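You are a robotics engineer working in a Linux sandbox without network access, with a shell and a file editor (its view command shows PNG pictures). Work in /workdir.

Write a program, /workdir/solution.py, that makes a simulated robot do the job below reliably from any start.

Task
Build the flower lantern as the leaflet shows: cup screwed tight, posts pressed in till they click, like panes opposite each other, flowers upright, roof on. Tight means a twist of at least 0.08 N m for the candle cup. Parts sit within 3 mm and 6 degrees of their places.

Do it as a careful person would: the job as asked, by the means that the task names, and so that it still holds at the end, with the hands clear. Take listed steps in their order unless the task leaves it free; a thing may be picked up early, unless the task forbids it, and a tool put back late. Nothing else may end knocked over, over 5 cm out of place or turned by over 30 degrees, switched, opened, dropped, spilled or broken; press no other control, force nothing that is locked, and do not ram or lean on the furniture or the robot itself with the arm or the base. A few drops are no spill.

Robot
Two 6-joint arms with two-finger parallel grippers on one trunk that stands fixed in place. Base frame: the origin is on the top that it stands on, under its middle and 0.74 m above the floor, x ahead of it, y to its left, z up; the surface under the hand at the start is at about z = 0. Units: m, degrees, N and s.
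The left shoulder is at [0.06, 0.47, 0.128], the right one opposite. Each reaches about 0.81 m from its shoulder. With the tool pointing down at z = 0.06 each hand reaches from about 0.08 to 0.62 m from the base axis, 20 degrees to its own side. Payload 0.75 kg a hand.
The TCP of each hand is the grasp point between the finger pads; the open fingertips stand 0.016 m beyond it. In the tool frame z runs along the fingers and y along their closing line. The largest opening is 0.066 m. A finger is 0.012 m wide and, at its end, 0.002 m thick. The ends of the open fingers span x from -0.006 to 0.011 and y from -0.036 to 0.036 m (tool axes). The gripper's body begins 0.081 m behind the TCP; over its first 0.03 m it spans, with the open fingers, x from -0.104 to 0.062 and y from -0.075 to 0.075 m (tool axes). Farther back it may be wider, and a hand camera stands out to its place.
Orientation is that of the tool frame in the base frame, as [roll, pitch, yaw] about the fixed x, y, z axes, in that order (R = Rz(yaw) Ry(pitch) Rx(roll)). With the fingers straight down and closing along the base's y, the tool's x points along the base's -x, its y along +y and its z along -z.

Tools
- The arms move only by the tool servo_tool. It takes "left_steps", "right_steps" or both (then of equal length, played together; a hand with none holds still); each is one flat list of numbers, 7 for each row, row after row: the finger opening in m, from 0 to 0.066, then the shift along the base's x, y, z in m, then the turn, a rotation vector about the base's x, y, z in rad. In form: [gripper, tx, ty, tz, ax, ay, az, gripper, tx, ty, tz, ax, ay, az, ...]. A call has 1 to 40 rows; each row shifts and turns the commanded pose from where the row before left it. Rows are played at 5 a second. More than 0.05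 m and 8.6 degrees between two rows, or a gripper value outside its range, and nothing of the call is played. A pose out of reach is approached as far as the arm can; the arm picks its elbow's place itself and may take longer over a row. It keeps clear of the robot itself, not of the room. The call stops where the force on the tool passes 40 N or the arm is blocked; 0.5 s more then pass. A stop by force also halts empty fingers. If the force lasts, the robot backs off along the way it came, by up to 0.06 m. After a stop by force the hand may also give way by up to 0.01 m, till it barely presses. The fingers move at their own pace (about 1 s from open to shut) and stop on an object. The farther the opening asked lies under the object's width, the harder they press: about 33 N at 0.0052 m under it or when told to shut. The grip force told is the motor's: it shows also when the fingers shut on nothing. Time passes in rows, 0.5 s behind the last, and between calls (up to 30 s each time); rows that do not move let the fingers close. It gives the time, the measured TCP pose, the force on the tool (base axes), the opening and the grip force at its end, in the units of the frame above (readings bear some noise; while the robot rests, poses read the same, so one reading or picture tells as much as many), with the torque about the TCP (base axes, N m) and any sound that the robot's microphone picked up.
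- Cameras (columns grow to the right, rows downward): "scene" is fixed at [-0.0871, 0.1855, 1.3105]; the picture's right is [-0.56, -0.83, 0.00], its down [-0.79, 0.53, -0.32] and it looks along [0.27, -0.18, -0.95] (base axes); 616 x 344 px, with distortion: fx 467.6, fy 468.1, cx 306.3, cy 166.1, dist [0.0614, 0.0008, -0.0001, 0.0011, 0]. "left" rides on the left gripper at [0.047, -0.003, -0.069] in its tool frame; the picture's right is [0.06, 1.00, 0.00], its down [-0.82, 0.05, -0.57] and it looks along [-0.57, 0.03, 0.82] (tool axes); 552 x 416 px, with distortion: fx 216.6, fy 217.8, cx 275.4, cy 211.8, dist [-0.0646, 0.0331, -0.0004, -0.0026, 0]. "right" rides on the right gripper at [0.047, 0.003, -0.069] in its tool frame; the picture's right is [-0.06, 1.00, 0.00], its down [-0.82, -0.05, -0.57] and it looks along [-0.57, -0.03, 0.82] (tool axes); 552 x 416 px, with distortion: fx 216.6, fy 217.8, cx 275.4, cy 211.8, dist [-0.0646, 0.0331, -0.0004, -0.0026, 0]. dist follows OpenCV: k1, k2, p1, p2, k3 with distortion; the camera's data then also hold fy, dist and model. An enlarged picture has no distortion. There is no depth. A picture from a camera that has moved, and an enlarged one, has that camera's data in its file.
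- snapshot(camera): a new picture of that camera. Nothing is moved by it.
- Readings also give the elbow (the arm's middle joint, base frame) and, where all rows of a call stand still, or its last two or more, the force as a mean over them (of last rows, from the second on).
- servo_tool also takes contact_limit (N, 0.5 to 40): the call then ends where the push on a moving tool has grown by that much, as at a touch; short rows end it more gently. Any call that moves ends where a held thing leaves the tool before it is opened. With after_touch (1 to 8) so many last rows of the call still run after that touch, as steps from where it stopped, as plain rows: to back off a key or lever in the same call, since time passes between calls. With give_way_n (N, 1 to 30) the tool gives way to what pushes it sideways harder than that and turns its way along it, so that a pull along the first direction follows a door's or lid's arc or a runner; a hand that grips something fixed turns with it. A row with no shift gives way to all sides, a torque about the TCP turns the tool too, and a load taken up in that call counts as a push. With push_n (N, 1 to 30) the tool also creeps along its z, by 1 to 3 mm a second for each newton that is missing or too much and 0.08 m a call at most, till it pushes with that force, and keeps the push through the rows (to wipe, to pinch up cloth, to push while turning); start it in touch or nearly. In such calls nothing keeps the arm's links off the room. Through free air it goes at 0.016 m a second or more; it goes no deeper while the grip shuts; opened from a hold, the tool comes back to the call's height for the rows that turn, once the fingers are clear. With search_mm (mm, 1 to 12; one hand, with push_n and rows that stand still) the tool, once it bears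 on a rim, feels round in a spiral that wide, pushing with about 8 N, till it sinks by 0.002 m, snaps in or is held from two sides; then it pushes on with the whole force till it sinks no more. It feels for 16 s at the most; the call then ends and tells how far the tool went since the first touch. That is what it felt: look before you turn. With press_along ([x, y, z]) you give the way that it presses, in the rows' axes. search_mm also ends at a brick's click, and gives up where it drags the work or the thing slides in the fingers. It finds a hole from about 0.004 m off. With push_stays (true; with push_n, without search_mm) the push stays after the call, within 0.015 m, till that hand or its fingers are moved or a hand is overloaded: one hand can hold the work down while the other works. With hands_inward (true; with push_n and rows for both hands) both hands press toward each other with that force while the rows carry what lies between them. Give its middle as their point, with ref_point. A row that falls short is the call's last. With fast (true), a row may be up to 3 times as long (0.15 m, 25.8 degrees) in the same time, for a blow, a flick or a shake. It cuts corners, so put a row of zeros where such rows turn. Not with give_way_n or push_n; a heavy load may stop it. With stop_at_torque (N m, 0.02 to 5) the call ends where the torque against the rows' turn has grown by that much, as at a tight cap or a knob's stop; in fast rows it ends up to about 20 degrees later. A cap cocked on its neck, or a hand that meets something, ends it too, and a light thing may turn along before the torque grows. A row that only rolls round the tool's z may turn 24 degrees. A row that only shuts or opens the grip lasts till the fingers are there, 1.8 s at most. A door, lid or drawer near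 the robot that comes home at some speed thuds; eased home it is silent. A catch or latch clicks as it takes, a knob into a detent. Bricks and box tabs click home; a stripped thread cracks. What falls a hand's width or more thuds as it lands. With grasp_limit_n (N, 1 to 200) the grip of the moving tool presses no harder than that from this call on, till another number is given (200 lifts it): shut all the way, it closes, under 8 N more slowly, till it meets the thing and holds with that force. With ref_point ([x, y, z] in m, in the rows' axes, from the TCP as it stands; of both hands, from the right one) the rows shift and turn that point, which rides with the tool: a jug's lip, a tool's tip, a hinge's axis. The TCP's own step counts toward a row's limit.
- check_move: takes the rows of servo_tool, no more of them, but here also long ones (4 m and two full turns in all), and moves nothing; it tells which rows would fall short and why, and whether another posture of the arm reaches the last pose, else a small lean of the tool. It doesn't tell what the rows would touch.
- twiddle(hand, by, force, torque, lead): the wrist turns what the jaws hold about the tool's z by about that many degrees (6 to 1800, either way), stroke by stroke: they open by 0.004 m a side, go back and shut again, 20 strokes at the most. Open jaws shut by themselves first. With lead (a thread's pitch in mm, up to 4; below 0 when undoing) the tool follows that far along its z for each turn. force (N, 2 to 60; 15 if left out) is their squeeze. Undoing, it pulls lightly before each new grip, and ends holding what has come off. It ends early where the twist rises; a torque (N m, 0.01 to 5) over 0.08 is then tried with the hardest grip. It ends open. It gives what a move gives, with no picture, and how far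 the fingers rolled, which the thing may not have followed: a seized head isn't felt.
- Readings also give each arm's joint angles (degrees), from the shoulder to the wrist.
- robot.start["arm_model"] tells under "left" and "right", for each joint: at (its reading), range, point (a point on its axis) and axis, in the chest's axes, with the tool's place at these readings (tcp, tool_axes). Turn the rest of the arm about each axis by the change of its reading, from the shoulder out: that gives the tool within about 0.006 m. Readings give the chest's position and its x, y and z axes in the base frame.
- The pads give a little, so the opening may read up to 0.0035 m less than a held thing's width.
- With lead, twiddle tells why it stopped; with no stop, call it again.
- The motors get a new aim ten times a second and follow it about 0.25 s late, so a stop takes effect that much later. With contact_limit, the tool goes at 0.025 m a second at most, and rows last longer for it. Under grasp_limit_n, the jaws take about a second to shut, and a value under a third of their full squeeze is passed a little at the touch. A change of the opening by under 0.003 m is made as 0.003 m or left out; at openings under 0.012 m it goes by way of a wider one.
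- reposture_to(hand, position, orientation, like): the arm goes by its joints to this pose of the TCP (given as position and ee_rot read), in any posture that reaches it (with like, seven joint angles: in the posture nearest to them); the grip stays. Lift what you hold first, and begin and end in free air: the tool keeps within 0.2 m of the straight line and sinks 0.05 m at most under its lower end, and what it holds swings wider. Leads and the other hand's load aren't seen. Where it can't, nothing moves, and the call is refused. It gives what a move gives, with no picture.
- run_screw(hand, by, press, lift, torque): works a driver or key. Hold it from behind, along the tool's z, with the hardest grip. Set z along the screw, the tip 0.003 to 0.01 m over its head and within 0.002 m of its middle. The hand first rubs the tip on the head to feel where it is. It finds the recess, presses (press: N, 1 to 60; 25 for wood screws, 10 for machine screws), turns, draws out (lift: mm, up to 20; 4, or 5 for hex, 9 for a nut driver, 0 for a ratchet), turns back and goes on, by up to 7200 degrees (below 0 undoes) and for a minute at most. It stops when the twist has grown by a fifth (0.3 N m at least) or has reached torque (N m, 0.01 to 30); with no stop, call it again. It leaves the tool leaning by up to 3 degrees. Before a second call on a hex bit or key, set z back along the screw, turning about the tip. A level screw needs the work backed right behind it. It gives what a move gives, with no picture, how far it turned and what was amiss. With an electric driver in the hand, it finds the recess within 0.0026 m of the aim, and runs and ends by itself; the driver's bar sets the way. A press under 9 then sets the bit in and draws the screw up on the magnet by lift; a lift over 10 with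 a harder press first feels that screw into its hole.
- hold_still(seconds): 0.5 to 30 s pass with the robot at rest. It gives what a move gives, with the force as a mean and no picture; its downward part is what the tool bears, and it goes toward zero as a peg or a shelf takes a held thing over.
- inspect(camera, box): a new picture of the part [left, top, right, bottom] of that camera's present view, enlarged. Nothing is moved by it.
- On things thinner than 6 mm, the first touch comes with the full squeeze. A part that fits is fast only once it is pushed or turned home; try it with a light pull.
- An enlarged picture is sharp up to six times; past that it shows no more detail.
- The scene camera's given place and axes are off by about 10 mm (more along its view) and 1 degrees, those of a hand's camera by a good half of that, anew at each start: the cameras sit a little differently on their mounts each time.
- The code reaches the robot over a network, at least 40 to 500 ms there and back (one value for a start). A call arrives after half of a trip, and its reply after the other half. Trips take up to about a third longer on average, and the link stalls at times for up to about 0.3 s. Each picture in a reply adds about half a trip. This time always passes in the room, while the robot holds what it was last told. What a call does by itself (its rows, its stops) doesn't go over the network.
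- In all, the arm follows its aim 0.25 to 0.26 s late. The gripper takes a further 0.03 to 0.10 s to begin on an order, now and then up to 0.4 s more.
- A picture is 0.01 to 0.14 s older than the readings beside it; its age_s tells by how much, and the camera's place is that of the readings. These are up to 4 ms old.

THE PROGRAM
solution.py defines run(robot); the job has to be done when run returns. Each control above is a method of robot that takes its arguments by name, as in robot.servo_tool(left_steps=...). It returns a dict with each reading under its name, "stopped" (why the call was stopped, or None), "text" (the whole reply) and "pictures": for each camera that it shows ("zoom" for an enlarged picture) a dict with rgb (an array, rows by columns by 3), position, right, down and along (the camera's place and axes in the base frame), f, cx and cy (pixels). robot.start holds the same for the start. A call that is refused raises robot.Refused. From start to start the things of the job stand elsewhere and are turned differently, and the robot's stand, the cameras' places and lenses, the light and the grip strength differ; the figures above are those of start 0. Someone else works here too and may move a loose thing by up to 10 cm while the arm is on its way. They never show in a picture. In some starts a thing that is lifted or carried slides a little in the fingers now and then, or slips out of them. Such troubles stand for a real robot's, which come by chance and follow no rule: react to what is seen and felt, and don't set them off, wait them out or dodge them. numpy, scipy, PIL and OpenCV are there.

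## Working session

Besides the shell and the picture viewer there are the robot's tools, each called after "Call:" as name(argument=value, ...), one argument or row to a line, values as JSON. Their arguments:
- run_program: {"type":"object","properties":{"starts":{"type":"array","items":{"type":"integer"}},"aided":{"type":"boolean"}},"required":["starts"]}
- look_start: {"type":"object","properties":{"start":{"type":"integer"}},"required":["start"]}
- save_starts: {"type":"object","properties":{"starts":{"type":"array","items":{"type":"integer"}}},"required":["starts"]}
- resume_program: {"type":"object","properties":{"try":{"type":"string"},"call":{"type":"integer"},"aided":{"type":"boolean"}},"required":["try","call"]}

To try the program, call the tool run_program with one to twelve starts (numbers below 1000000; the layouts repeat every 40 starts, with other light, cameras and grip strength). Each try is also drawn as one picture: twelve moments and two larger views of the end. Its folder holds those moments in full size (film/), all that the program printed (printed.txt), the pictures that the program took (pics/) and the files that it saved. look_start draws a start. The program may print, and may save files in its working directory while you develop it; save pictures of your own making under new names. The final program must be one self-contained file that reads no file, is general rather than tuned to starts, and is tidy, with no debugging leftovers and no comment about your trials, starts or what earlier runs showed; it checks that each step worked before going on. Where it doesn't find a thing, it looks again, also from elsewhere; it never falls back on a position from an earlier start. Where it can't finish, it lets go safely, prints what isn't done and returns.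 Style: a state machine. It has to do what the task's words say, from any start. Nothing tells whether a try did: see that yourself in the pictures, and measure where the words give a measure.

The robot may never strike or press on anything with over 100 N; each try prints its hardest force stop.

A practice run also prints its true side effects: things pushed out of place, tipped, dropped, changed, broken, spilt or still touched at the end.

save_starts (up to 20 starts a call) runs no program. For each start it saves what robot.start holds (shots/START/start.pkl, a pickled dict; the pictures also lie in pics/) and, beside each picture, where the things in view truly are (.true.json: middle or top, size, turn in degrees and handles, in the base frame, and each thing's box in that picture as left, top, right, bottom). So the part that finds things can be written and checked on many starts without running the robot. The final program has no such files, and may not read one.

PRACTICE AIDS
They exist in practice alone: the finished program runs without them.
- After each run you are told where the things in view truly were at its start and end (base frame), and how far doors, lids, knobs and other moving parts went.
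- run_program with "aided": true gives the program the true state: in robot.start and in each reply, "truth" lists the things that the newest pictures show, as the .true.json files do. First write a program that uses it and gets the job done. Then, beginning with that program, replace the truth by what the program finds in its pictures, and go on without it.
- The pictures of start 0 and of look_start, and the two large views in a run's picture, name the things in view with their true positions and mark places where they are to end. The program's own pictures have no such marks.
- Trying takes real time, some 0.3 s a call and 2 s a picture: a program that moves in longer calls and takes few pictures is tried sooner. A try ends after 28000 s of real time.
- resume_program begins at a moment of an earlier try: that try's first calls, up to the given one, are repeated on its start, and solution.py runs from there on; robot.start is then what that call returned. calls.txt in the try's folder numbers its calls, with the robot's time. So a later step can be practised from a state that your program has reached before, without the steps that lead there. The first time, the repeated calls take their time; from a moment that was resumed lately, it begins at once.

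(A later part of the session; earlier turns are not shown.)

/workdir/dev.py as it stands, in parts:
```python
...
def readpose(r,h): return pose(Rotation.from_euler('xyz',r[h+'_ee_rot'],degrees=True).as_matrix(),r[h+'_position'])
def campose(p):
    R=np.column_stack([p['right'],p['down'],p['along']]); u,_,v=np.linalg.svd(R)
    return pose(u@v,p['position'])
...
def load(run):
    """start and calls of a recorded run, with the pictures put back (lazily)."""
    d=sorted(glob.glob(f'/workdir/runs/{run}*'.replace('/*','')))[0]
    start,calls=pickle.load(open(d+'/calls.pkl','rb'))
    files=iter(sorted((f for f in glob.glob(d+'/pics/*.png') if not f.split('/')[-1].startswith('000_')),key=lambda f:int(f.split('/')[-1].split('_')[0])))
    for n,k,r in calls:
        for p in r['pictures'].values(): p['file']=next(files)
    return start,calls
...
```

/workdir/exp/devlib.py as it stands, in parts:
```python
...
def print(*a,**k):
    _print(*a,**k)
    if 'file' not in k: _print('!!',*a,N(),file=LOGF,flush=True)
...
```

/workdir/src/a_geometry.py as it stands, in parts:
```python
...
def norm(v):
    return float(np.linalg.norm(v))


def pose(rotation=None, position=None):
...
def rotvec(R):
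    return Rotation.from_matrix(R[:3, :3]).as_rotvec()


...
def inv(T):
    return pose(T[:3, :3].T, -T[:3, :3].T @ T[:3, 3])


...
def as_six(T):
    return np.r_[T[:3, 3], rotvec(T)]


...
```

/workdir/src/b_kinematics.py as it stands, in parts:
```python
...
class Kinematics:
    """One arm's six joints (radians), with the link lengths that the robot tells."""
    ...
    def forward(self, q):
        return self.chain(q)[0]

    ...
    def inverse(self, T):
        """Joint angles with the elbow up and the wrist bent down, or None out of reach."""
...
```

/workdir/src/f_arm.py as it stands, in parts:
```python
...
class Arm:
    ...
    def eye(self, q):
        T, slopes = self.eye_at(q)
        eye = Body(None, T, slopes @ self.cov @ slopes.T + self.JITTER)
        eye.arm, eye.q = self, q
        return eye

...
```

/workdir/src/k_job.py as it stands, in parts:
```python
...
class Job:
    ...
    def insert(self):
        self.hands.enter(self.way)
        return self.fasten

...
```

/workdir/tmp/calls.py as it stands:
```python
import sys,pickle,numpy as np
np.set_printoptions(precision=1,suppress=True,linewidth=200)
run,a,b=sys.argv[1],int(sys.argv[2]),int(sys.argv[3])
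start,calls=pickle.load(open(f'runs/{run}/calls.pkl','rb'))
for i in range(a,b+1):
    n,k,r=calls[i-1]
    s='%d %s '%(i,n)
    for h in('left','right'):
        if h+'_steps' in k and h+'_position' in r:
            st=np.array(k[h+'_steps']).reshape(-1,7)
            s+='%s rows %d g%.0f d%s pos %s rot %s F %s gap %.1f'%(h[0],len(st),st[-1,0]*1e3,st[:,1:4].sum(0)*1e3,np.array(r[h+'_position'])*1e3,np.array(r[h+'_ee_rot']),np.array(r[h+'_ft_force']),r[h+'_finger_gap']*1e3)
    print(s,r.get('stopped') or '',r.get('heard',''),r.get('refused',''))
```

```bash
cd /workdir && cat > tmp/jl.py <<'E'
import sys; sys.path.insert(0,'/workdir')
from dev import *
np.set_printoptions(precision=2,suppress=True,linewidth=220,formatter={'float':lambda x:'%5.2f'%x})
def joints(run,h):
    start,calls=pickle.load(open(f'/workdir/runs/{run}/calls.pkl','rb'))
    kin=Kinematics(start,h); aim=readpose(start,h); out=[]
    for i,(n,k,r) in enumerate(calls):
        if h+'_steps' in k and 'time' in r:
            st=np.array(k[h+'_steps']).reshape(-1,7)
            for row in st: aim=pose(Rotation.from_rotvec(row[4:]).as_matrix()@aim[:3,:3],aim[:3,3]+row[1:4])
            if r['stopped']: aim=readpose(r,h)
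            out.append((i+1,len(st),r['time'],kin.inverse(aim),kin.inverse(readpose(r,h))))
        elif n in('snapshot',) and k['camera']==h and out:
            tm=inv(readpose(start,h))@campose(start['pictures'][h])
            out.append((i+1,0,0,kin.inverse(aim),kin.inverse(campose(r['pictures'][h])@inv(tm))))
    return kin,out
if __name__=='__main__':
    kin,o=joints(sys.argv[1],sys.argv[2])
    for p,c in zip(o,o[1:]):
        if int(sys.argv[3])<=c[0]<=int(sys.argv[4]): print(c[0],c[1],'dcmd',np.degrees(c[3]-p[3]),'dq',np.degrees(c[4]-p[4]),'lag',np.degrees(c[3]-c[4]))
E
python tmp/jl.py 018_start1 right 564 606; python tmp/jl.py 018_start1 left 644 666
```

```text
564 4 dcmd [-0.03 -2.32 -4.40 -1.26  6.47  2.24] dq [-0.25 -1.85 -3.45 -1.08  6.10  1.99] lag [ 0.23 -0.87 -1.22  0.18  0.43 -0.59]
566 40 dcmd [19.81 41.20 -74.71 -8.20 30.73 30.13] dq [19.86 40.16 -73.88 -8.12 30.27 29.69] lag [ 0.18  0.18 -2.06  0.09  0.89 -0.15]
567 7 dcmd [ 2.88  9.21 -10.00 -0.94 -1.66 -0.33] dq [ 3.02  9.44 -10.25 -0.98 -1.09  0.11] lag [ 0.04 -0.05 -1.81  0.13  0.32 -0.59]
568 1 dcmd [ 0.08  0.18 -0.19 -0.04 -0.50 -0.02] dq [-0.00  0.10 -0.13 -0.00 -0.51  0.00] lag [ 0.13  0.03 -1.87  0.10  0.33 -0.62]
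569 0 dcmd [ 0.00  0.00  0.00  0.00  0.00  0.00] dq [ 0.05 -0.60  0.99  0.03 -0.50 -0.03] lag [ 0.08  0.62 -2.86  0.07  0.83 -0.59]
573 1 dcmd [ 0.23 -0.57  1.99 -0.38 -1.58 -0.64] dq [ 0.18  0.60 -0.40 -0.46 -0.49 -0.75] lag [ 0.13 -0.54 -0.47  0.14 -0.26 -0.48]
574 1 dcmd [ 0.05 -0.96  1.51  0.07 -0.41  0.18] dq [ 0.05 -0.07  1.75 -0.04 -0.71  0.04] lag [ 0.12 -1.43 -0.71  0.25  0.03 -0.34]
575 1 dcmd [-0.00 -1.10  0.65  0.11 -0.38  0.07] dq [ 0.17 -0.50  0.32  0.00 -0.24  0.19] lag [-0.05 -2.03 -0.38  0.36 -0.11 -0.46]
576 1 dcmd [-0.18 -0.60  0.33  0.11 -0.14 -0.12] dq [-0.08 -0.61  0.35  0.31 -0.26  0.04] lag [-0.14 -2.02 -0.39  0.16  0.01 -0.62]
577 1 dcmd [-0.09  0.03 -0.09 -0.20  0.18 -0.15] dq [-0.17 -0.16  0.17 -0.26 -0.01 -0.14] lag [-0.07 -1.83 -0.65  0.22  0.20 -0.63]
578 1 dcmd [ 0.07  0.21 -0.36  0.06  0.27  0.00] dq [-0.03 -0.01 -0.00 -0.03  0.11 -0.03] lag [ 0.04 -1.60 -1.01  0.31  0.36 -0.60]
579 1 dcmd [ 0.11  0.23 -0.36  0.09  0.15  0.03] dq [ 0.09  0.08 -0.20 -0.00  0.24  0.19] lag [ 0.06 -1.45 -1.16  0.40  0.28 -0.76]
580 1 dcmd [ 0.02  0.17 -0.24  0.09 -0.02 -0.15] dq [ 0.01 -0.12 -0.55 -0.02  0.33 -0.10] lag [ 0.06 -1.16 -0.85  0.51 -0.07 -0.82]
581 1 dcmd [ 0.01  0.23  0.57  0.11 -0.55 -0.08] dq [ 0.06  0.01  0.17  0.10 -0.58 -0.15] lag [ 0.01 -0.95 -0.45  0.52 -0.05 -0.75]
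582 1 dcmd [-0.05  0.22  0.40  0.01  0.03  0.07] dq [ 0.06 -0.02  0.91  0.14 -0.39 -0.15] lag [-0.11 -0.71 -0.96  0.38  0.38 -0.53]
583 1 dcmd [-0.12  0.21 -0.37 -0.13  0.31  0.21] dq [ 0.01 -0.01  0.02 -0.04 -0.02  0.11] lag [-0.24 -0.49 -1.35  0.28  0.71 -0.43]
584 1 dcmd [-0.13  0.22 -0.39 -0.10  0.33  0.10] dq [-0.36  0.03 -0.10  0.15  0.45  0.03] lag [-0.00 -0.30 -1.64  0.03  0.59 -0.35]
585 1 dcmd [ 0.24 -0.02  0.66 -0.25 -0.85 -0.01] dq [ 0.04  0.05 -0.11 -0.31 -0.28  0.06] lag [ 0.20 -0.38 -0.86  0.09  0.01 -0.42]
586 1 dcmd [ 0.20 -0.05  0.64  0.06 -0.47 -0.06] dq [ 0.26 -0.04  0.56 -0.10 -0.66  0.11] lag [ 0.13 -0.39 -0.78  0.26  0.20 -0.59]
587 1 dcmd [-0.06 -0.16  0.80  0.17 -0.36 -0.23] dq [ 0.00 -0.02  0.50  0.34 -0.34 -0.27] lag [ 0.07 -0.53 -0.49  0.08  0.18 -0.55]
588 1 dcmd [-0.06 -0.29  1.00 -0.17 -0.58 -0.02] dq [ 0.05  0.06  1.31 -0.10 -0.76  0.08] lag [-0.04 -0.88 -0.80  0.01  0.37 -0.65]
589 1 dcmd [-0.11 -0.78  1.91 -0.04 -1.60 -0.30] dq [-0.03 -0.25  1.29 -0.03 -1.16 -0.14] lag [-0.11 -1.42 -0.17  0.00 -0.07 -0.81]
590 1 dcmd [-0.07 -0.74  1.82  0.01 -1.42 -0.27] dq [ 0.02 -0.80  1.29 -0.09 -1.06 -0.02] lag [-0.20 -1.36  0.36  0.09 -0.43 -1.06]
591 1 dcmd [-0.09  0.08  0.41  0.09 -0.26 -0.24] dq [ 0.01 -0.54  0.88  0.03 -0.77 -0.22] lag [-0.30 -0.74 -0.11  0.15  0.09 -1.08]
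592 5 dcmd [ 0.17  0.71 -0.70 -0.06 -0.03  0.16] dq [ 0.02 -0.04  0.11  0.00 -0.18 -0.17] lag [-0.15  0.01 -0.92  0.09  0.24 -0.75]
593 5 dcmd [-0.33 -1.59  2.44  0.13 -0.80 -0.43] dq [-0.03 -0.86  1.44  0.30 -1.13 -0.78] lag [-0.46 -0.72  0.07 -0.08  0.56 -0.40]
594 5 dcmd [ 0.45  2.18 -3.34 -0.17  1.11  0.58] dq [ 0.02  1.35 -2.07 -0.25  1.39  0.78] lag [-0.03  0.10 -1.19 -0.01  0.27 -0.60]
595 5 dcmd [-0.57 -2.73  4.18  0.22 -1.37 -0.73] dq [-0.02 -1.76  2.68  0.37 -1.77 -0.91] lag [-0.58 -0.87  0.30 -0.16  0.67 -0.42]
596 5 dcmd [ 0.69  3.32 -5.10 -0.26  1.69  0.88] dq [ 0.06  2.47 -2.99 -0.50  1.84  0.72] lag [ 0.05 -0.02 -1.81  0.09  0.51 -0.26]
597 1 dcmd [-0.15 -0.77  1.76  0.16 -0.82  0.21] dq [ 0.02 -0.04  0.44 -0.04 -0.31  0.27] lag [-0.13 -0.76 -0.49  0.29 -0.00 -0.32]
598 1 dcmd [-0.17 -0.82  1.85  0.21 -0.96 -0.11] dq [-0.07  0.10  1.30  0.11 -0.92 -0.05] lag [-0.23 -1.67  0.06  0.39 -0.05 -0.38]
599 1 dcmd [-0.09 -1.30  3.65  0.16 -2.75 -0.37] dq [-0.01 -1.23  4.10  0.11 -3.38 -0.15] lag [-0.31 -1.75 -0.39  0.44  0.59 -0.60]
600 1 dcmd [-0.07 -0.28  1.94  0.12 -1.54 -0.47] dq [-0.11 -0.41  1.67  0.34 -1.35 -0.60] lag [-0.27 -1.62 -0.11  0.21  0.39 -0.46]
601 1 dcmd [ 0.04  0.07  1.36 -0.19 -1.21  0.01] dq [-0.02  0.00  1.41  0.11 -1.27 -0.21] lag [-0.21 -1.56 -0.16 -0.08  0.44 -0.24]
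602 1 dcmd [ 0.07  0.01  1.47 -0.25 -1.40  0.05] dq [ 0.03 -0.07  1.45 -0.09 -1.42 -0.01] lag [-0.17 -1.47 -0.13 -0.24  0.46 -0.17]
603 1 dcmd [ 0.04  0.07  1.38 -0.11 -1.31 -0.10] dq [ 0.00 -0.01  1.47  0.05 -1.45 -0.18] lag [-0.13 -1.39 -0.22 -0.40  0.60 -0.09]
604 1 dcmd [ 0.04  0.11  1.31 -0.10 -1.29 -0.09] dq [ 0.26 -0.01  1.45 -0.53 -1.46  0.07] lag [-0.35 -1.26 -0.36  0.03  0.76 -0.26]
605 1 dcmd [-0.22  0.19  1.23  0.50 -1.26 -0.35] dq [-0.15 -0.02  1.09  0.34 -1.15 -0.27] lag [-0.42 -1.05 -0.22  0.19  0.66 -0.34]
606 1 dcmd [-0.06  0.29  1.05  0.20 -1.07 -0.20] dq [-0.04 -0.01  1.33  0.12 -1.40 -0.22] lag [-0.45 -0.75 -0.51  0.28  0.99 -0.31]
645 1 dcmd [ 0.00 -0.36  1.32 -0.04 -1.34  0.61] dq [ 0.02  0.12  0.96 -0.11 -1.12  0.23] lag [ 0.74 -1.85  4.09 -1.94 -2.68  1.22]
646 1 dcmd [ 0.00 -0.44  0.64  0.05 -0.36  0.40] dq [ 0.08 -0.09  0.62  0.16 -0.38  0.22] lag [ 0.66 -2.20  4.11 -2.05 -2.65  1.40]
647 1 dcmd [-0.08 -0.32 -0.22 -0.10  0.21  0.08] dq [-0.01  0.05  0.05 -0.19  0.08  0.57] lag [ 0.59 -2.57  3.85 -1.96 -2.52  0.91]
648 1 dcmd [-0.07 -0.37 -0.26  0.09  0.13 -0.49] dq [-0.01  0.00 -0.04 -0.04  0.37 -0.44] lag [ 0.53 -2.94  3.62 -1.83 -2.76  0.87]
649 1 dcmd [-0.06 -0.37 -0.22  0.13 -0.24 -0.04] dq [ 0.02 -0.23 -0.15  0.20 -0.07 -0.11] lag [ 0.45 -3.08  3.55 -1.90 -2.93  0.94]
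650 1 dcmd [-0.08 -0.19  0.33 -0.09 -0.48  0.23] dq [-0.01 -0.59 -0.10 -0.02 -0.77  0.23] lag [ 0.39 -2.68  3.97 -1.97 -2.65  0.95]
651 1 dcmd [-0.06  0.45  0.02 -0.05  0.60 -0.15] dq [-0.14 -0.02  0.06 -0.04  0.30 -0.09] lag [ 0.46 -2.21  3.93 -1.98 -2.35  0.88]
652 1 dcmd [ 0.07  0.47 -0.04 -0.01  0.30 -0.07] dq [ 0.02 -0.02  0.39 -0.27  0.00 -0.10] lag [ 0.51 -1.72  3.51 -1.73 -2.05  0.92]
653 1 dcmd [ 0.05  0.55 -0.88  0.27  0.65 -0.15] dq [ 0.00  0.09 -0.51  0.24  1.12 -0.06] lag [ 0.57 -1.26  3.13 -1.69 -2.52  0.83]
654 1 dcmd [ 0.05  0.40  0.08  0.02 -0.82  0.10] dq [-0.03  0.47 -0.35  0.36 -0.18 -0.17] lag [ 0.65 -1.33  3.57 -2.03 -3.16  1.10]
655 1 dcmd [ 0.08 -0.03  0.16 -0.33 -0.43  0.16] dq [ 0.05  0.03 -0.03 -0.40 -1.07  0.17] lag [ 0.68 -1.39  3.76 -1.96 -2.52  1.10]
656 1 dcmd [ 0.03 -0.03 -0.07  0.08  0.84 -0.11] dq [ 0.02  0.18 -0.05  0.02  1.05 -0.00] lag [ 0.69 -1.60  3.74 -1.91 -2.73  0.99]
657 1 dcmd [ 0.01 -0.34  1.10  0.02 -1.09  0.35] dq [ 0.04  0.04  0.68 -0.07 -1.07  0.23] lag [ 0.66 -1.99  4.16 -1.82 -2.75  1.10]
658 1 dcmd [-0.02 -0.47  1.23  0.06 -0.67  0.45] dq [-0.04 -0.03  1.28  0.09 -0.72  0.41] lag [ 0.68 -2.43  4.10 -1.85 -2.70  1.15]
659 1 dcmd [ 0.02 -0.58  1.45 -0.10 -1.16  0.67] dq [ 0.08 -0.21  1.61 -0.12 -1.17  0.61] lag [ 0.63 -2.79  3.94 -1.83 -2.69  1.21]
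660 1 dcmd [-0.06 -0.46  1.28 -0.06 -1.18  0.69] dq [-0.03 -0.67  1.58  0.06 -1.39  0.58] lag [ 0.60 -2.59  3.64 -1.95 -2.47  1.32]
661 1 dcmd [-0.02  0.17  0.35 -0.17 -0.33  0.40] dq [ 0.04  0.04  0.40 -0.05 -0.36  0.26] lag [ 0.54 -2.45  3.59 -2.07 -2.44  1.45]
662 1 dcmd [-0.07  0.11  0.43 -0.15 -0.39  0.35] dq [-0.06 -0.05  0.51 -0.16 -0.40  0.63] lag [ 0.53 -2.29  3.51 -2.05 -2.43  1.17]
663 1 dcmd [-0.01  0.15  0.35 -0.02 -0.36 -0.08] dq [-0.02 -0.04  0.30 -0.00 -0.29  0.03] lag [ 0.55 -2.11  3.56 -2.07 -2.50  1.06]
664 1 dcmd [ 0.02  0.16  1.29 -0.12 -1.14  0.46] dq [ 0.08  0.03  1.50 -0.27 -1.34  0.38] lag [ 0.48 -1.98  3.35 -1.93 -2.30  1.14]
665 1 dcmd [-0.06  0.14  1.29  0.01 -1.13  0.80] dq [-0.00 -0.05  1.85 -0.01 -1.53  0.81] lag [ 0.42 -1.79  2.78 -1.91 -1.90  1.13]
666 1 dcmd [-0.06  0.25  1.17 -0.17 -1.19  0.85] dq [-0.05  0.00  1.01 -0.03 -0.89  0.89] lag [ 0.41 -1.54  2.94 -2.05 -2.20  1.09]
```

```bash
cd /workdir && cat > tmp/jl2.py <<'E'
import sys; sys.path.insert(0,'/workdir/tmp')
from jl import *
rows=[]
for run in('018_start1','018_start3','018_start25','018_start8','018_start10'):
  for h in('left','right'):
    kin,o=joints(run,h)
    for p,c in zip(o,o[1:]):
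        if np.abs(c[3]-p[3]).max()<1e-5 and p[1]>0:
            d=kin.forward(c[4])[:3,3]-kin.forward(p[4])[:3,3]
            rows.append((p[1],c[1],norm(d)*1e3,*np.degrees(c[4]-p[4])))
r=np.array(rows)
for name,m in(('1row->snap',(r[:,0]==1)&(r[:,1]==0)),('2row->snap',(r[:,0]==2)&(r[:,1]==0)),('many->snap',(r[:,0]>3)&(r[:,1]==0)),('1row->still',(r[:,0]==1)&(r[:,1]>0)),('many->still',(r[:,0]>3)&(r[:,1]>0))):
    print(name,m.sum(),np.percentile(r[m,2],[10,50,90]),'rms dq',np.sqrt((r[m,3:]**2).mean(0)))
E
python tmp/jl2.py; ls exp; python tmp/calls.py 018_start1 566 568; sed -n 566,570p runs/018_start1/calls.txt | cut -c1-200
```

```text
1row->snap 91 [ 0.42  0.81  2.31] rms dq [ 0.11  0.25  0.43  0.11  0.22  0.14]
2row->snap 20 [ 0.51  2.09  2.51] rms dq [ 0.17  0.36  0.59  0.11  0.33  0.14]
many->snap 276 [ 0.35  0.92  2.43] rms dq [ 0.15  0.20  0.32  0.11  0.16  0.17]
1row->still 132 [ 0.00  0.51  1.55] rms dq [ 0.06  0.09  0.18  0.11  0.18  0.20]
many->still 35 [ 0.04  0.24  1.25] rms dq [ 0.05  0.08  0.10  0.19  0.11  0.18]
base1.py
base2.py
devlib.py
e10.py
e11.py
e14.py
e15.py
e16.py
e17.py
lib0.py
566 servo_tool r rows 40 g0 d[ 35.7 225.4 153.9] pos [244.7 -37.1 295.3] rot [178.6  17.  -94. ] F [-3.7 -8.2 -6.4] gap 2.0   
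567 servo_tool r rows 7 g0 d[  0.6  53.  -18.2] pos [244.2  15.7 275.9] rot [-179.8   18.4  -91. ] F [-2.8 -5.7 -2.4] gap 2.0   
568 servo_tool r rows 1 g0 d[0.4 2.5 0. ] pos [245.1  17.7 276.3] rot [-179.6   18.9  -91. ] F [-3.5 -8.4 -4.3] gap 2.0   
566 896.2 s servo_tool
567 898.1 s servo_tool
568 898.9 s servo_tool
569 899.0 s snapshot
570 899.0 s inspect
```

```bash
cd /workdir && cat > tmp/jl3.py <<'E'
import sys; sys.path.insert(0,'/workdir/tmp')
from jl import *
start,calls=pickle.load(open(f'/workdir/runs/018_start1/calls.pkl','rb'))
h='right'; tm=inv(readpose(start,h))@campose(start['pictures'][h])
print(calls[568][2]['pictures'],list(calls[568][2]),calls[568][2]['text'][:600])
print(calls[567][2]['text'][:900])
last=None
for i,(n,k,r) in enumerate(calls):
    if i<500 or i>575: continue
    if 'right_position' in r: T=readpose(r,h); tag='R' if 'right_steps' in k else 'l'
    elif k.get('camera')==h: T=campose(next(iter(r['pictures'].values())))@inv(tm); tag=n
    else: continue
    if last is not None and tag!='R': print(i+1,tag,(T[:3,3]-last[:3,3])*1e3,np.degrees(rotvec(T@inv(last))))
    last=T
E
python tmp/jl3.py
```

```text
{'right': {'position': array([ 0.24, -0.05,  0.33]), 'right': array([-1.00,  0.08,  0.01]), 'down': array([ 0.06,  0.58,  0.81]), 'along': array([ 0.05,  0.81, -0.59]), 'f': 216.6, 'cx': 275.4, 'cy': 211.8, 'fy': 217.8, 'dist': array([-0.06,  0.03, -0.00, -0.00,  0.00]), 'model': 'radial', 'age_s': 0.023}} ['stopped', 'text', 'taken', 'pictures'] taken
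time: 898.9
left_position: [0.1305, 0.1077, 0.3681]
left_ee_rot: [176.9, 38.7, 130.2]
left_ft_force: [-0.1, 4.0, -1.2]
left_torque: [0.06, 0.07, 0.0]
left_finger_gap: 0.066
left_grasp_force: 0.0
left_joint angles: [93.8, -13.4, 0.0, 85.9, -28.5, 80.8, 42.8]
left_elbow: [0.0609, 0.481, 0.434]
right_position: [0.2451, 0.0177, 0.2763]
right_ee_rot: [-179.6, 18.9, -91.0]
right_ft_force: [-3.5, -8.4, -4.3]
right_torque: [-0.18, 0.07, 0.01]
right_finger_gap: 0.002
right_grasp_force: 32.7
right_joint angles: [66.7, 23.2, 0.0, 50.4, 6.7, 88.7, -21.4]
right_elbow: [0.1291, -0.311, 0.38]
right joints allow a turn about the tool's z of: [190.0, -150.0]
chest position: [-0.0001, 0.0001, 0.1279]
chest axes: [[1.0, 0.0, 0.0], [0.0, 1.0, 0.0], [0.0, 0.0, 1.0]]
502 l [ 0.60  2.33  0.12] [-0.09 -0.04 -0.03]
505 snapshot [ 1.90 -0.68  0.51] [-0.05  0.08  0.08]
506 inspect [-0.09  0.01  0.10] [ 0.01 -0.01  0.00]
512 l [ 0.40  0.20  2.40] [ 0.10  0.17 -0.51]
514 snapshot [ 1.65 -0.45  0.41] [-0.09  0.07  0.01]
515 inspect [ 0.11 -0.01  0.00] [-0.01 -0.01 -0.00]
551 snapshot [ 1.72 -0.40  0.42] [-0.02  0.09  0.08]
552 inspect [-0.00 -0.11  0.00] [-0.01  0.00  0.00]
555 l [-2.02 -0.40  0.48] [ 0.03 -0.10 -0.08]
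558 snapshot [-0.99 -1.33 -0.36] [ 0.08  0.01 -0.01]
559 inspect [-0.00 -0.00 -0.01] [-0.00  0.00  0.00]
565 l [ 0.40  0.50  1.70] [ 0.19 -0.20  0.04]
569 snapshot [-1.19 -1.37 -0.08] [ 0.11 -0.01  0.03]
570 inspect [ 0.00  0.00  0.00] [ 0.00 -0.00  0.00]
```

```bash
cd /workdir && cat > tmp/jl4.py <<'E'
import sys; sys.path.insert(0,'/workdir/tmp')
from jl import *
for run in('018_start1','018_start3','018_start25'):
  start,calls=pickle.load(open(f'/workdir/runs/{run}/calls.pkl','rb'))
  for h in('left','right'):
    tm=inv(readpose(start,h))@campose(start['pictures'][h]); out=[]; last=None
    for i,(n,k,r) in enumerate(calls):
        if h+'_position' in r: last=readpose(r,h); gap=r[h+'_finger_gap']; moved_=h+'_steps' in k
        elif k.get('camera')==h and n=='snapshot':
            C=campose(next(iter(r['pictures'].values()))); out.append([i+1,moved_,gap*1e3,*(as_six(inv(last)@C@inv(tm))*[1e3,1e3,1e3,57.3,57.3,57.3]),*(C@inv(tm))[:3,3]*1e3-last[:3,3]*1e3])
    out=np.array(out); print(run,h,'mount',tm[:3,3]*1e3,'mean',out[:,3:].mean(0),'sd',out[:,3:].std(0))
    if run=='018_start1' and h=='right': print(out[::2])
E
python tmp/jl4.py
```

```text
018_start1 left mount [47.51 -2.84 -68.94] mean [-0.53 -0.09  0.29  0.01 -0.07 -0.01 -0.35 -0.26 -0.20] sd [ 0.33  0.40  0.22  0.04  0.04  0.04  0.37  0.51  0.25]
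018_start1 right mount [46.50  1.39 -69.42] mean [ 0.73  1.17 -0.39  0.03 -0.07 -0.01 -0.36 -1.18  0.07] sd [ 0.62  0.77  0.38  0.04  0.03  0.03  0.88  0.89  0.25]
[[27.00  1.00 66.00  1.29  2.29 -0.29  0.12 -0.07 -0.09  0.42 -2.61 -0.02]
 [31.00  1.00 66.00  1.35  1.25 -0.39 -0.01 -0.11  0.02 -1.34 -1.25  0.42]
 [39.00  1.00 65.70  0.40  0.00 -0.03  0.06 -0.02 -0.01 -0.38 -0.13 -0.02]
 [44.00  1.00 65.70  1.23  0.09 -0.44  0.02 -0.04 -0.02 -1.03 -0.62  0.54]
 [94.00  0.00 65.70  0.94  1.21 -0.67  0.06 -0.07  0.02 -0.92 -1.39 -0.09]
 [131.00  0.00 65.70  1.00  1.47 -0.71 -0.04 -0.07 -0.03 -1.16 -1.52 -0.11]
 [179.00  0.00 65.70  0.94  1.50 -0.80  0.02 -0.06  0.02 -1.19 -1.53 -0.01]
 [236.00  0.00 65.70  0.96  0.99 -0.67  0.01 -0.03 -0.03 -0.70 -1.35 -0.10]
 [278.00  0.00 65.70 -0.29 -0.14  0.39  0.02 -0.01 -0.03  0.51  0.03 -0.02]
 [327.00  0.00 65.70  0.77  0.88 -0.78  0.04 -0.10  0.01 -1.03 -0.96  0.10]
 [379.00  0.00 65.70  0.17  0.16 -0.25 -0.03 -0.06 -0.03 -0.33 -0.06  0.09]
 [416.00  0.00 65.70  0.21  0.12 -0.10  0.02 -0.07 -0.02 -0.25 -0.06 -0.05]
 [478.00  0.00 65.70  0.93  2.22 -0.56  0.05 -0.07 -0.06 -0.48 -2.41 -0.24]
 [505.00  1.00 22.00 -0.32  1.92 -0.76  0.11 -0.05 -0.03  1.90 -0.68  0.51]
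 [551.00  1.00 22.10 -0.14  1.73 -0.54  0.12 -0.02 -0.03  1.72 -0.40  0.42]
 [569.00  1.00  2.00  1.35  1.16 -0.38 -0.00 -0.11 -0.03 -1.19 -1.37 -0.08]
 [643.00  0.00 66.00  1.05  1.16 -0.91  0.03 -0.04 -0.03 -0.83 -1.61  0.04]
 [690.00  1.00 22.20  1.97  0.98  0.54  0.07 -0.08 -0.02 -1.04 -2.01  0.18]
 [741.00  1.00 22.10  1.24  2.96  0.11 -0.00 -0.07  0.02  1.19 -2.94  0.47]
 [803.00  0.00 65.70 -0.71  0.68 -0.16  0.05  0.00  0.02  0.51  0.43  0.75]]
018_start3 left mount [46.71 -2.38 -68.44] mean [ 0.26 -0.29 -0.34  0.08 -0.07 -0.06  0.06  0.29  0.20] sd [ 0.25  0.27  0.29  0.06  0.05  0.04  0.37  0.37  0.27]
018_start3 right mount [48.00  3.80 -69.35] mean [-1.36 -1.02 -0.05 -0.06 -0.06  0.02 -0.77  1.60  0.28] sd [ 1.01  1.00  0.51  0.06  0.07  0.04  0.95  0.86  0.54]
018_start25 left mount [46.68 -3.18 -68.55] mean [ 0.26  0.35  0.04  0.09 -0.02  0.01  0.44 -0.06 -0.03] sd [ 0.31  0.34  0.24  0.06  0.07  0.04  0.28  0.30  0.30]
018_start25 right mount [46.29  3.63 -69.24] mean [ 0.42 -0.70  0.16  0.03  0.01  0.07  0.73  0.92  0.12] sd [ 1.20  0.76  0.42  0.06  0.07  0.05  0.67  0.96  0.36]
```

```bash
cd /workdir && cat > tmp/jl5.py <<'E'
import sys; sys.path.insert(0,'/workdir/tmp')
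from jl import *
for run in('018_start1','018_start3','018_start25'):
  start,calls=pickle.load(open(f'/workdir/runs/{run}/calls.pkl','rb'))
  for h in('left','right'):
    kin=Kinematics(start,h); out=[]; allr=[]
    for i,(n,k,r) in enumerate(calls):
        if h+'_position' in r:
            last=readpose(r,h); q=np.radians(r[h+'_joint angles'])[Kinematics.JOINTS]; F=kin.forward(q)
            allr.append([i+1,h+'_steps' in k,*(last[:3,3]-F[:3,3])*1e3,*np.degrees(rotvec(last@inv(F))),r[h+'_joint angles'][2],*np.array(r['chest position'])*1e3])
        elif k.get('camera')==h and n=='snapshot':
            C=campose(next(iter(r['pictures'].values()))); out.append([i+1,*(inv(F)@C)[:3,3]*1e3,*(inv(last)@C)[:3,3]*1e3,*(inv(F)@last)[:3,3]*1e3])
    out=np.array(out); allr=np.array(allr); print(run,h,'\n mean',out[:,1:].mean(0),'\n sd  ',out[:,1:].std(0),'\n all',allr[:,2:].mean(0),allr[:,2:].std(0))
    if run=='018_start1' and h=='right': print(allr[(allr[:,0]>563)&(allr[:,0]<600)])
E
python tmp/jl5.py
```

```text
018_start1 left 
 mean [46.99 -2.95 -68.62 47.06 -2.93 -68.60 -0.13  0.02 -0.06] 
 sd   [ 0.29  0.36  0.31  0.32  0.38  0.22  0.20  0.26  0.27] 
 all [ 0.05 -0.04  0.01 -0.02 -0.00  0.05  0.00 -0.10  0.10 127.90] [ 0.24  0.23  0.30  0.06  0.05  0.05  0.00  0.00  0.00  0.00]
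018_start1 right 
 mean [47.29  2.59 -69.66 47.31  2.60 -69.76 -0.09 -0.05  0.05] 
 sd   [ 0.63  0.75  0.43  0.63  0.78  0.38  0.25  0.21  0.28] 
 all [ 0.02  0.06 -0.10  0.02  0.03 -0.04  0.00 -0.10  0.10 127.90] [ 0.21  0.20  0.33  0.06  0.06  0.05  0.00  0.00  0.00  0.00]
[[564.00  1.00  0.28  0.15  0.08  0.02 -0.01 -0.04  0.00 -0.10  0.10 127.90]
 [565.00  0.00 -0.09 -0.16 -0.31 -0.00  0.01 -0.03  0.00 -0.10  0.10 127.90]
 [566.00  1.00  0.49 -0.22 -0.41 -0.03  0.01 -0.08  0.00 -0.10  0.10 127.90]
 [567.00  1.00  0.53  0.31 -0.38  0.07 -0.01 -0.07  0.00 -0.10  0.10 127.90]
 [568.00  1.00  0.40 -0.06  0.20  0.01  0.00 -0.06  0.00 -0.10  0.10 127.90]
 [573.00  1.00  0.29  0.10 -0.27 -0.01 -0.01 -0.07  0.00 -0.10  0.10 127.90]
 [574.00  1.00 -0.13  0.01  0.07  0.01 -0.04 -0.06  0.00 -0.10  0.10 127.90]
 [575.00  1.00 -0.17  0.24 -0.32 -0.02  0.07 -0.05  0.00 -0.10  0.10 127.90]
 [576.00  1.00 -0.40  0.16  0.45  0.10  0.05 -0.07  0.00 -0.10  0.10 127.90]
 [577.00  1.00 -0.47  0.19 -0.37 -0.01  0.02 -0.01  0.00 -0.10  0.10 127.90]
 [578.00  1.00 -0.46  0.12 -0.23  0.02  0.07  0.00  0.00 -0.10  0.10 127.90]
 [579.00  1.00 -0.28  0.21  0.18  0.00  0.06  0.01  0.00 -0.10  0.10 127.90]
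 [580.00  1.00 -0.30  0.31  0.02  0.13 -0.00 -0.01  0.00 -0.10  0.10 127.90]
 [581.00  1.00 -0.02  0.06  0.56  0.12 -0.01  0.01  0.00 -0.10  0.10 127.90]
 [582.00  1.00 -0.42  0.12  0.69  0.10 -0.05  0.01  0.00 -0.10  0.10 127.90]
 [583.00  1.00 -0.42  0.12  0.69  0.10 -0.08  0.01  0.00 -0.10  0.10 127.90]
 [584.00  1.00 -0.09 -0.12  0.36  0.04 -0.03  0.03  0.00 -0.10  0.10 127.90]
 [585.00  1.00 -0.25  0.25  0.55  0.08 -0.03  0.01  0.00 -0.10  0.10 127.90]
 [586.00  1.00 -0.06 -0.19  0.51  0.02 -0.01 -0.03  0.00 -0.10  0.10 127.90]
 [587.00  1.00 -0.14  0.08  0.25  0.10  0.02 -0.06  0.00 -0.10  0.10 127.90]
 [588.00  1.00 -0.13  0.30  0.13  0.05 -0.04 -0.11  0.00 -0.10  0.10 127.90]
 [589.00  1.00 -0.05  0.29 -0.29 -0.00  0.00  0.01  0.00 -0.10  0.10 127.90]
 [590.00  1.00 -0.32  0.14  0.18  0.07 -0.02  0.04  0.00 -0.10  0.10 127.90]
 [591.00  1.00 -0.46  0.28 -0.31  0.02  0.07 -0.02  0.00 -0.10  0.10 127.90]
 [592.00  1.00  0.47 -0.17 -0.56 -0.01 -0.01 -0.15  0.00 -0.10  0.10 127.90]
 [593.00  1.00 -0.58 -0.03  0.30  0.07  0.03  0.02  0.00 -0.10  0.10 127.90]
 [594.00  1.00  0.27 -0.27 -0.36 -0.02  0.05 -0.14  0.00 -0.10  0.10 127.90]
 [595.00  1.00  0.29 -0.09  0.53  0.05  0.05 -0.03  0.00 -0.10  0.10 127.90]
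 [596.00  1.00  0.25  0.22 -0.31  0.08 -0.06 -0.04  0.00 -0.10  0.10 127.90]
 [597.00  1.00 -0.19  0.22 -0.20  0.10  0.01 -0.07  0.00 -0.10  0.10 127.90]
 [598.00  1.00  0.54  0.41  0.05  0.12 -0.01 -0.08  0.00 -0.10  0.10 127.90]
 [599.00  1.00  0.47  0.01 -0.36  0.04  0.02 -0.05  0.00 -0.10  0.10 127.90]]
018_start3 left 
 mean [47.02 -2.67 -68.59 47.06 -2.63 -68.72 -0.09 -0.00  0.09] 
 sd   [ 0.33  0.33  0.36  0.28  0.30  0.28  0.25  0.22  0.30] 
 all [ 0.04 -0.01 -0.05 -0.03  0.01  0.03  0.00  0.10  0.10 127.80] [ 0.26  0.20  0.32  0.05  0.06  0.06  0.00  0.00  0.00  0.00]
018_start3 right 
 mean [46.65  2.75 -69.39 46.72  2.73 -69.35 -0.12 -0.03 -0.08] 
 sd   [ 1.10  0.97  0.53  1.00  0.97  0.51  0.25  0.23  0.24] 
 all [-0.02  0.04  0.04  0.02  0.02 -0.04  0.00  0.10  0.10 127.80] [ 0.26  0.26  0.31  0.06  0.06  0.05  0.00  0.00  0.00  0.00]
018_start25 left 
 mean [46.92 -2.73 -68.36 46.97 -2.72 -68.50 -0.10  0.02  0.10] 
 sd   [ 0.39  0.34  0.32  0.33  0.34  0.23  0.30  0.24  0.25] 
 all [-0.01 -0.09  0.01 -0.02  0.02  0.03  0.00 -0.10 -0.10 128.00] [ 0.23  0.21  0.29  0.06  0.06  0.05  0.00  0.00  0.00  0.00]
018_start25 right 
 mean [46.63  3.09 -69.03 46.70  3.02 -69.09 -0.14  0.04  0.01] 
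 sd   [ 1.18  0.77  0.44  1.15  0.74  0.45  0.23  0.25  0.26] 
 all [ 0.06 -0.04  0.05  0.00 -0.01 -0.05  0.00 -0.10 -0.10 128.00] [ 0.24  0.23  0.30  0.07  0.05  0.05  0.00  0.00  0.00  0.00]
```

```bash
cd /workdir && cat > tmp/jl6.py <<'E'
import sys; sys.path.insert(0,'/workdir/tmp')
from jl import *
for run in('018_start1','018_start3','018_start25','018_start8'):
  start,calls=pickle.load(open(f'/workdir/runs/{run}/calls.pkl','rb'))
  for h in('left','right'):
    A=[];b=[];M=[]
    for i,(n,k,r) in enumerate(calls):
        if h+'_position' in r: last=readpose(r,h); mv=h+'_steps' in k
        elif k.get('camera')==h and n=='snapshot':
            C=campose(next(iter(r['pictures'].values()))); A.append(np.hstack([last[:3,:3],np.eye(3)])); b.append(C[:3,3]-last[:3,3]); M.append(mv)
    A=np.array(A);b=np.array(b);M=np.array(M)
    x=np.linalg.lstsq(A.reshape(-1,6),b.ravel(),rcond=None)[0]; res=(A@x-b)*1e3
    print(run,h,x*1e3,'res moved',res[M].std(0),'rest',res[~M].std(0))
E
python tmp/jl6.py; grep -n "def evidence" -A14 src/e_vision.py; sed -n '/^class Fit/,$p' src/e_vision.py | head -120
```

```text
018_start1 left [47.05 -2.78 -68.40 -0.46 -0.09  0.18] res moved [ 0.20  0.18  0.20] rest [ 0.12  0.21  0.19]
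018_start1 right [47.00  2.85 -68.48  0.40 -1.31  1.00] res moved [ 0.13  0.12  0.24] rest [ 0.16  0.11  0.11]
018_start3 left [47.02 -2.82 -68.67  0.36  0.18  0.01] res moved [ 0.17  0.16  0.31] rest [ 0.14  0.14  0.17]
018_start3 right [47.06  2.81 -68.54 -0.81  1.15  0.96] res moved [ 0.14  0.18  0.19] rest [ 0.16  0.13  0.14]
018_start25 left [47.08 -2.85 -68.53  0.36 -0.25  0.08] res moved [ 0.15  0.23  0.24] rest [ 0.13  0.15  0.15]
018_start25 right [47.01  2.78 -68.58  0.79  1.04  0.80] res moved [ 0.14  0.20  0.31] rest [ 0.15  0.13  0.13]
018_start8 left [47.07 -2.80 -68.34 -0.25  0.18  0.26] res moved [ 0.15  0.18  0.23] rest [ 0.14  0.14  0.21]
018_start8 right [47.03  2.81 -68.46 -0.48 -1.00  0.81] res moved [ 0.17  0.18  0.12] rest [ 0.16  0.17  0.16]
247:    def evidence(self, body):
248-        """The pose and covariance that the pictures alone give a body, with its prior taken out."""
249-        stiffness = np.linalg.inv(body.cov)
250-        cov = np.linalg.inv(np.linalg.inv(self.covariance(body)) - stiffness + np.linalg.inv(spread(5 * MM, 1.5)))
251-        step = as_six(inv(self.prior[self.free.index(body)]) @ body.T)
252-        return body.T @ nudge(cov @ stiffness @ step), 2 * cov
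253-
class Fit:
    """Moves the free bodies (cameras among them) till their edges lie on those of the pictures.

    pairs lists (view, body).  Afterwards support[body] is the share of a body's edge points that found an edge.
    """

    NOISE = 1.0      # pixels, for one edge point
    STRAY = 0.08     # strength of "no edge here"

    def __init__(self, pairs, free, hiders=(), rounds=2, tries=1200):
        self.pairs, self.free, self.hiders = pairs, list(free), hiders
        self.prior = [body.T.copy() for body in self.free]
        size = 6 * len(self.free)
        self.cov = np.zeros((size, size))
        for k, body in enumerate(self.free):
            self.cov[6 * k:6 * k + 6, 6 * k:6 * k + 6] = body.cov + 1e-12 * np.eye(6)
        self.stiffness = np.linalg.inv(self.cov)
        self.information = np.zeros((size, size))
        self.support, self.count, self.matches = {}, {}, []
        for k in range(rounds + 1):
            if not self._match(wide=k == 0):
                break
            if k == 0:
                self._move(self._explore(tries))
            else:
                for width in (1.5, 0.7) if k == 1 else (0.7,):
                    self._linearise()
                    self._move(self._settle(np.zeros(size), [width] * 3))
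        self._report()

    def _match(self, wide):
        matches = [Match(view, body, self.hiders, 6.0 if wide else 4.0) for view, body in self.pairs]
        self.matches = [m for m in matches if len(m.at)]
        if not self.matches:
            return False
        self._linearise()
        doubt = np.sqrt(((self.slopes @ self.cov) * self.slopes).sum(1))
        self.doubt = float(np.median(doubt))
        reach = np.clip(3 * doubt + 3, 4, 70) if wide else np.clip(3 * doubt + 3, 4, 6)
        for match, part in zip(self.matches, np.split(reach, np.cumsum([len(m.at) for m in self.matches])[:-1])):
            match.search(part)
        self.offsets = np.vstack([m.offsets for m in self.matches])
        self.strength = np.vstack([m.strength for m in self.matches])
        self.weight = np.concatenate([m.weight for m in self.matches])
        return True

    def _linearise(self):
        gone, rows = [], []
        for match in self.matches:
            distance, by_body, by_eye = match.linear()
            row = np.zeros((len(distance), 6 * len(self.free)))
            for k, body in enumerate(self.free):
                row[:, 6 * k:6 * k + 6] += (body is match.body) * by_body + (body is match.view.eye) * by_eye
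            gone.append(distance)
            rows.append(row)
        self.gone, self.slopes = np.concatenate(gone), np.vstack(rows)
        self.drift = np.concatenate([as_six(inv(T) @ body.T) for T, body in zip(self.prior, self.free)])

    def _likeness(self, step, width):
        miss = self.offsets - (self.gone + self.slopes @ step)[:, None]
        return self.strength * np.exp(-0.5 * (miss / width) ** 2), miss

    def _score(self, step, width):
        like = self._likeness(step, width)[0].max(1)
        off = self.drift + step
        return self.weight @ np.log1p(like / self.STRAY) / 4 - 0.5 * off @ self.stiffness @ off

    def _settle(self, step, widths):
        for width in widths:
            like, miss = self._likeness(step, width)
            total = like.sum(1)
            weight = self.weight * total / (total + self.STRAY) / max(self.NOISE, width) ** 2
            pull = (like * miss).sum(1) / (total + 1e-12)
            self.information = self.slopes.T @ (self.slopes * weight[:, None])
            step = step + np.linalg.solve(self.information + self.stiffness,
                                          self.slopes.T @ (weight * pull) - self.stiffness @ (self.drift + step))
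        return step

    def _explore(self, tries):
        """Tries many poses drawn from the prior, settles the best of them and keeps the winner."""
        size = len(self.drift)
        first = float(np.clip(self.doubt / 3, 1.2, 6.0))
        grid = np.arange(-80.0, 81.0)
        table = (self.strength[..., None] * np.exp(-0.5 * ((self.offsets[..., None] - grid) / first) ** 2)).max(1)
        table = (np.log1p(table / self.STRAY) * self.weight[:, None]).astype(np.float32)
        draws = np.random.default_rng(0).normal(size=(tries, size)) * 1.2
        steps = draws @ np.linalg.cholesky(self.cov).T
        index = np.clip(np.round(steps @ self.slopes.T + 80), 0, 160).astype(int)
        scores = table[np.arange(len(table)), index].sum(1) / 4 - 0.25 * (draws ** 2).sum(1)
        widths = np.repeat(np.geomspace(first, 1.0, 4), 2)
        seeds = [np.zeros(size), *steps[np.argsort(-scores)[:8]]]
        return max((self._settle(seed, widths) for seed in seeds), key=lambda step: self._score(step, 1.0))

    def _move(self, step):
        for k, body in enumerate(self.free):
            body.T = body.T @ nudge(step[6 * k:6 * k + 6])

    def _report(self):
        self.posterior = np.linalg.inv(self.information + self.stiffness)
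        for _, body in self.pairs:
            self.support[body], self.count[body] = 0.0, 0.0
        if self.matches:
            self._linearise()
            like = self._likeness(np.zeros(len(self.drift)), 1.0)[0].max(1)
            found = np.split(like > 0.2, np.cumsum([len(m.at) for m in self.matches])[:-1])
            for match, hits in zip(self.matches, found):
                match.found = hits
                self.support[match.body] += match.weight @ hits
                self.count[match.body] += match.weight.sum()
        for body in self.support:
            self.support[body] /= max(self.count[body], 1.0)

    def covariance(self, body):
        k = 6 * self.free.index(body)
        return self.posterior[k:k + 6, k:k + 6]

    def seen_by(self, eye):
        """The weight of the edge points that a camera found, and of those that it should have."""
        own = [match for match in self.matches if match.view.eye is eye]
        return sum(match.weight @ match.found for match in own), sum(match.weight.sum() for match in own)
```

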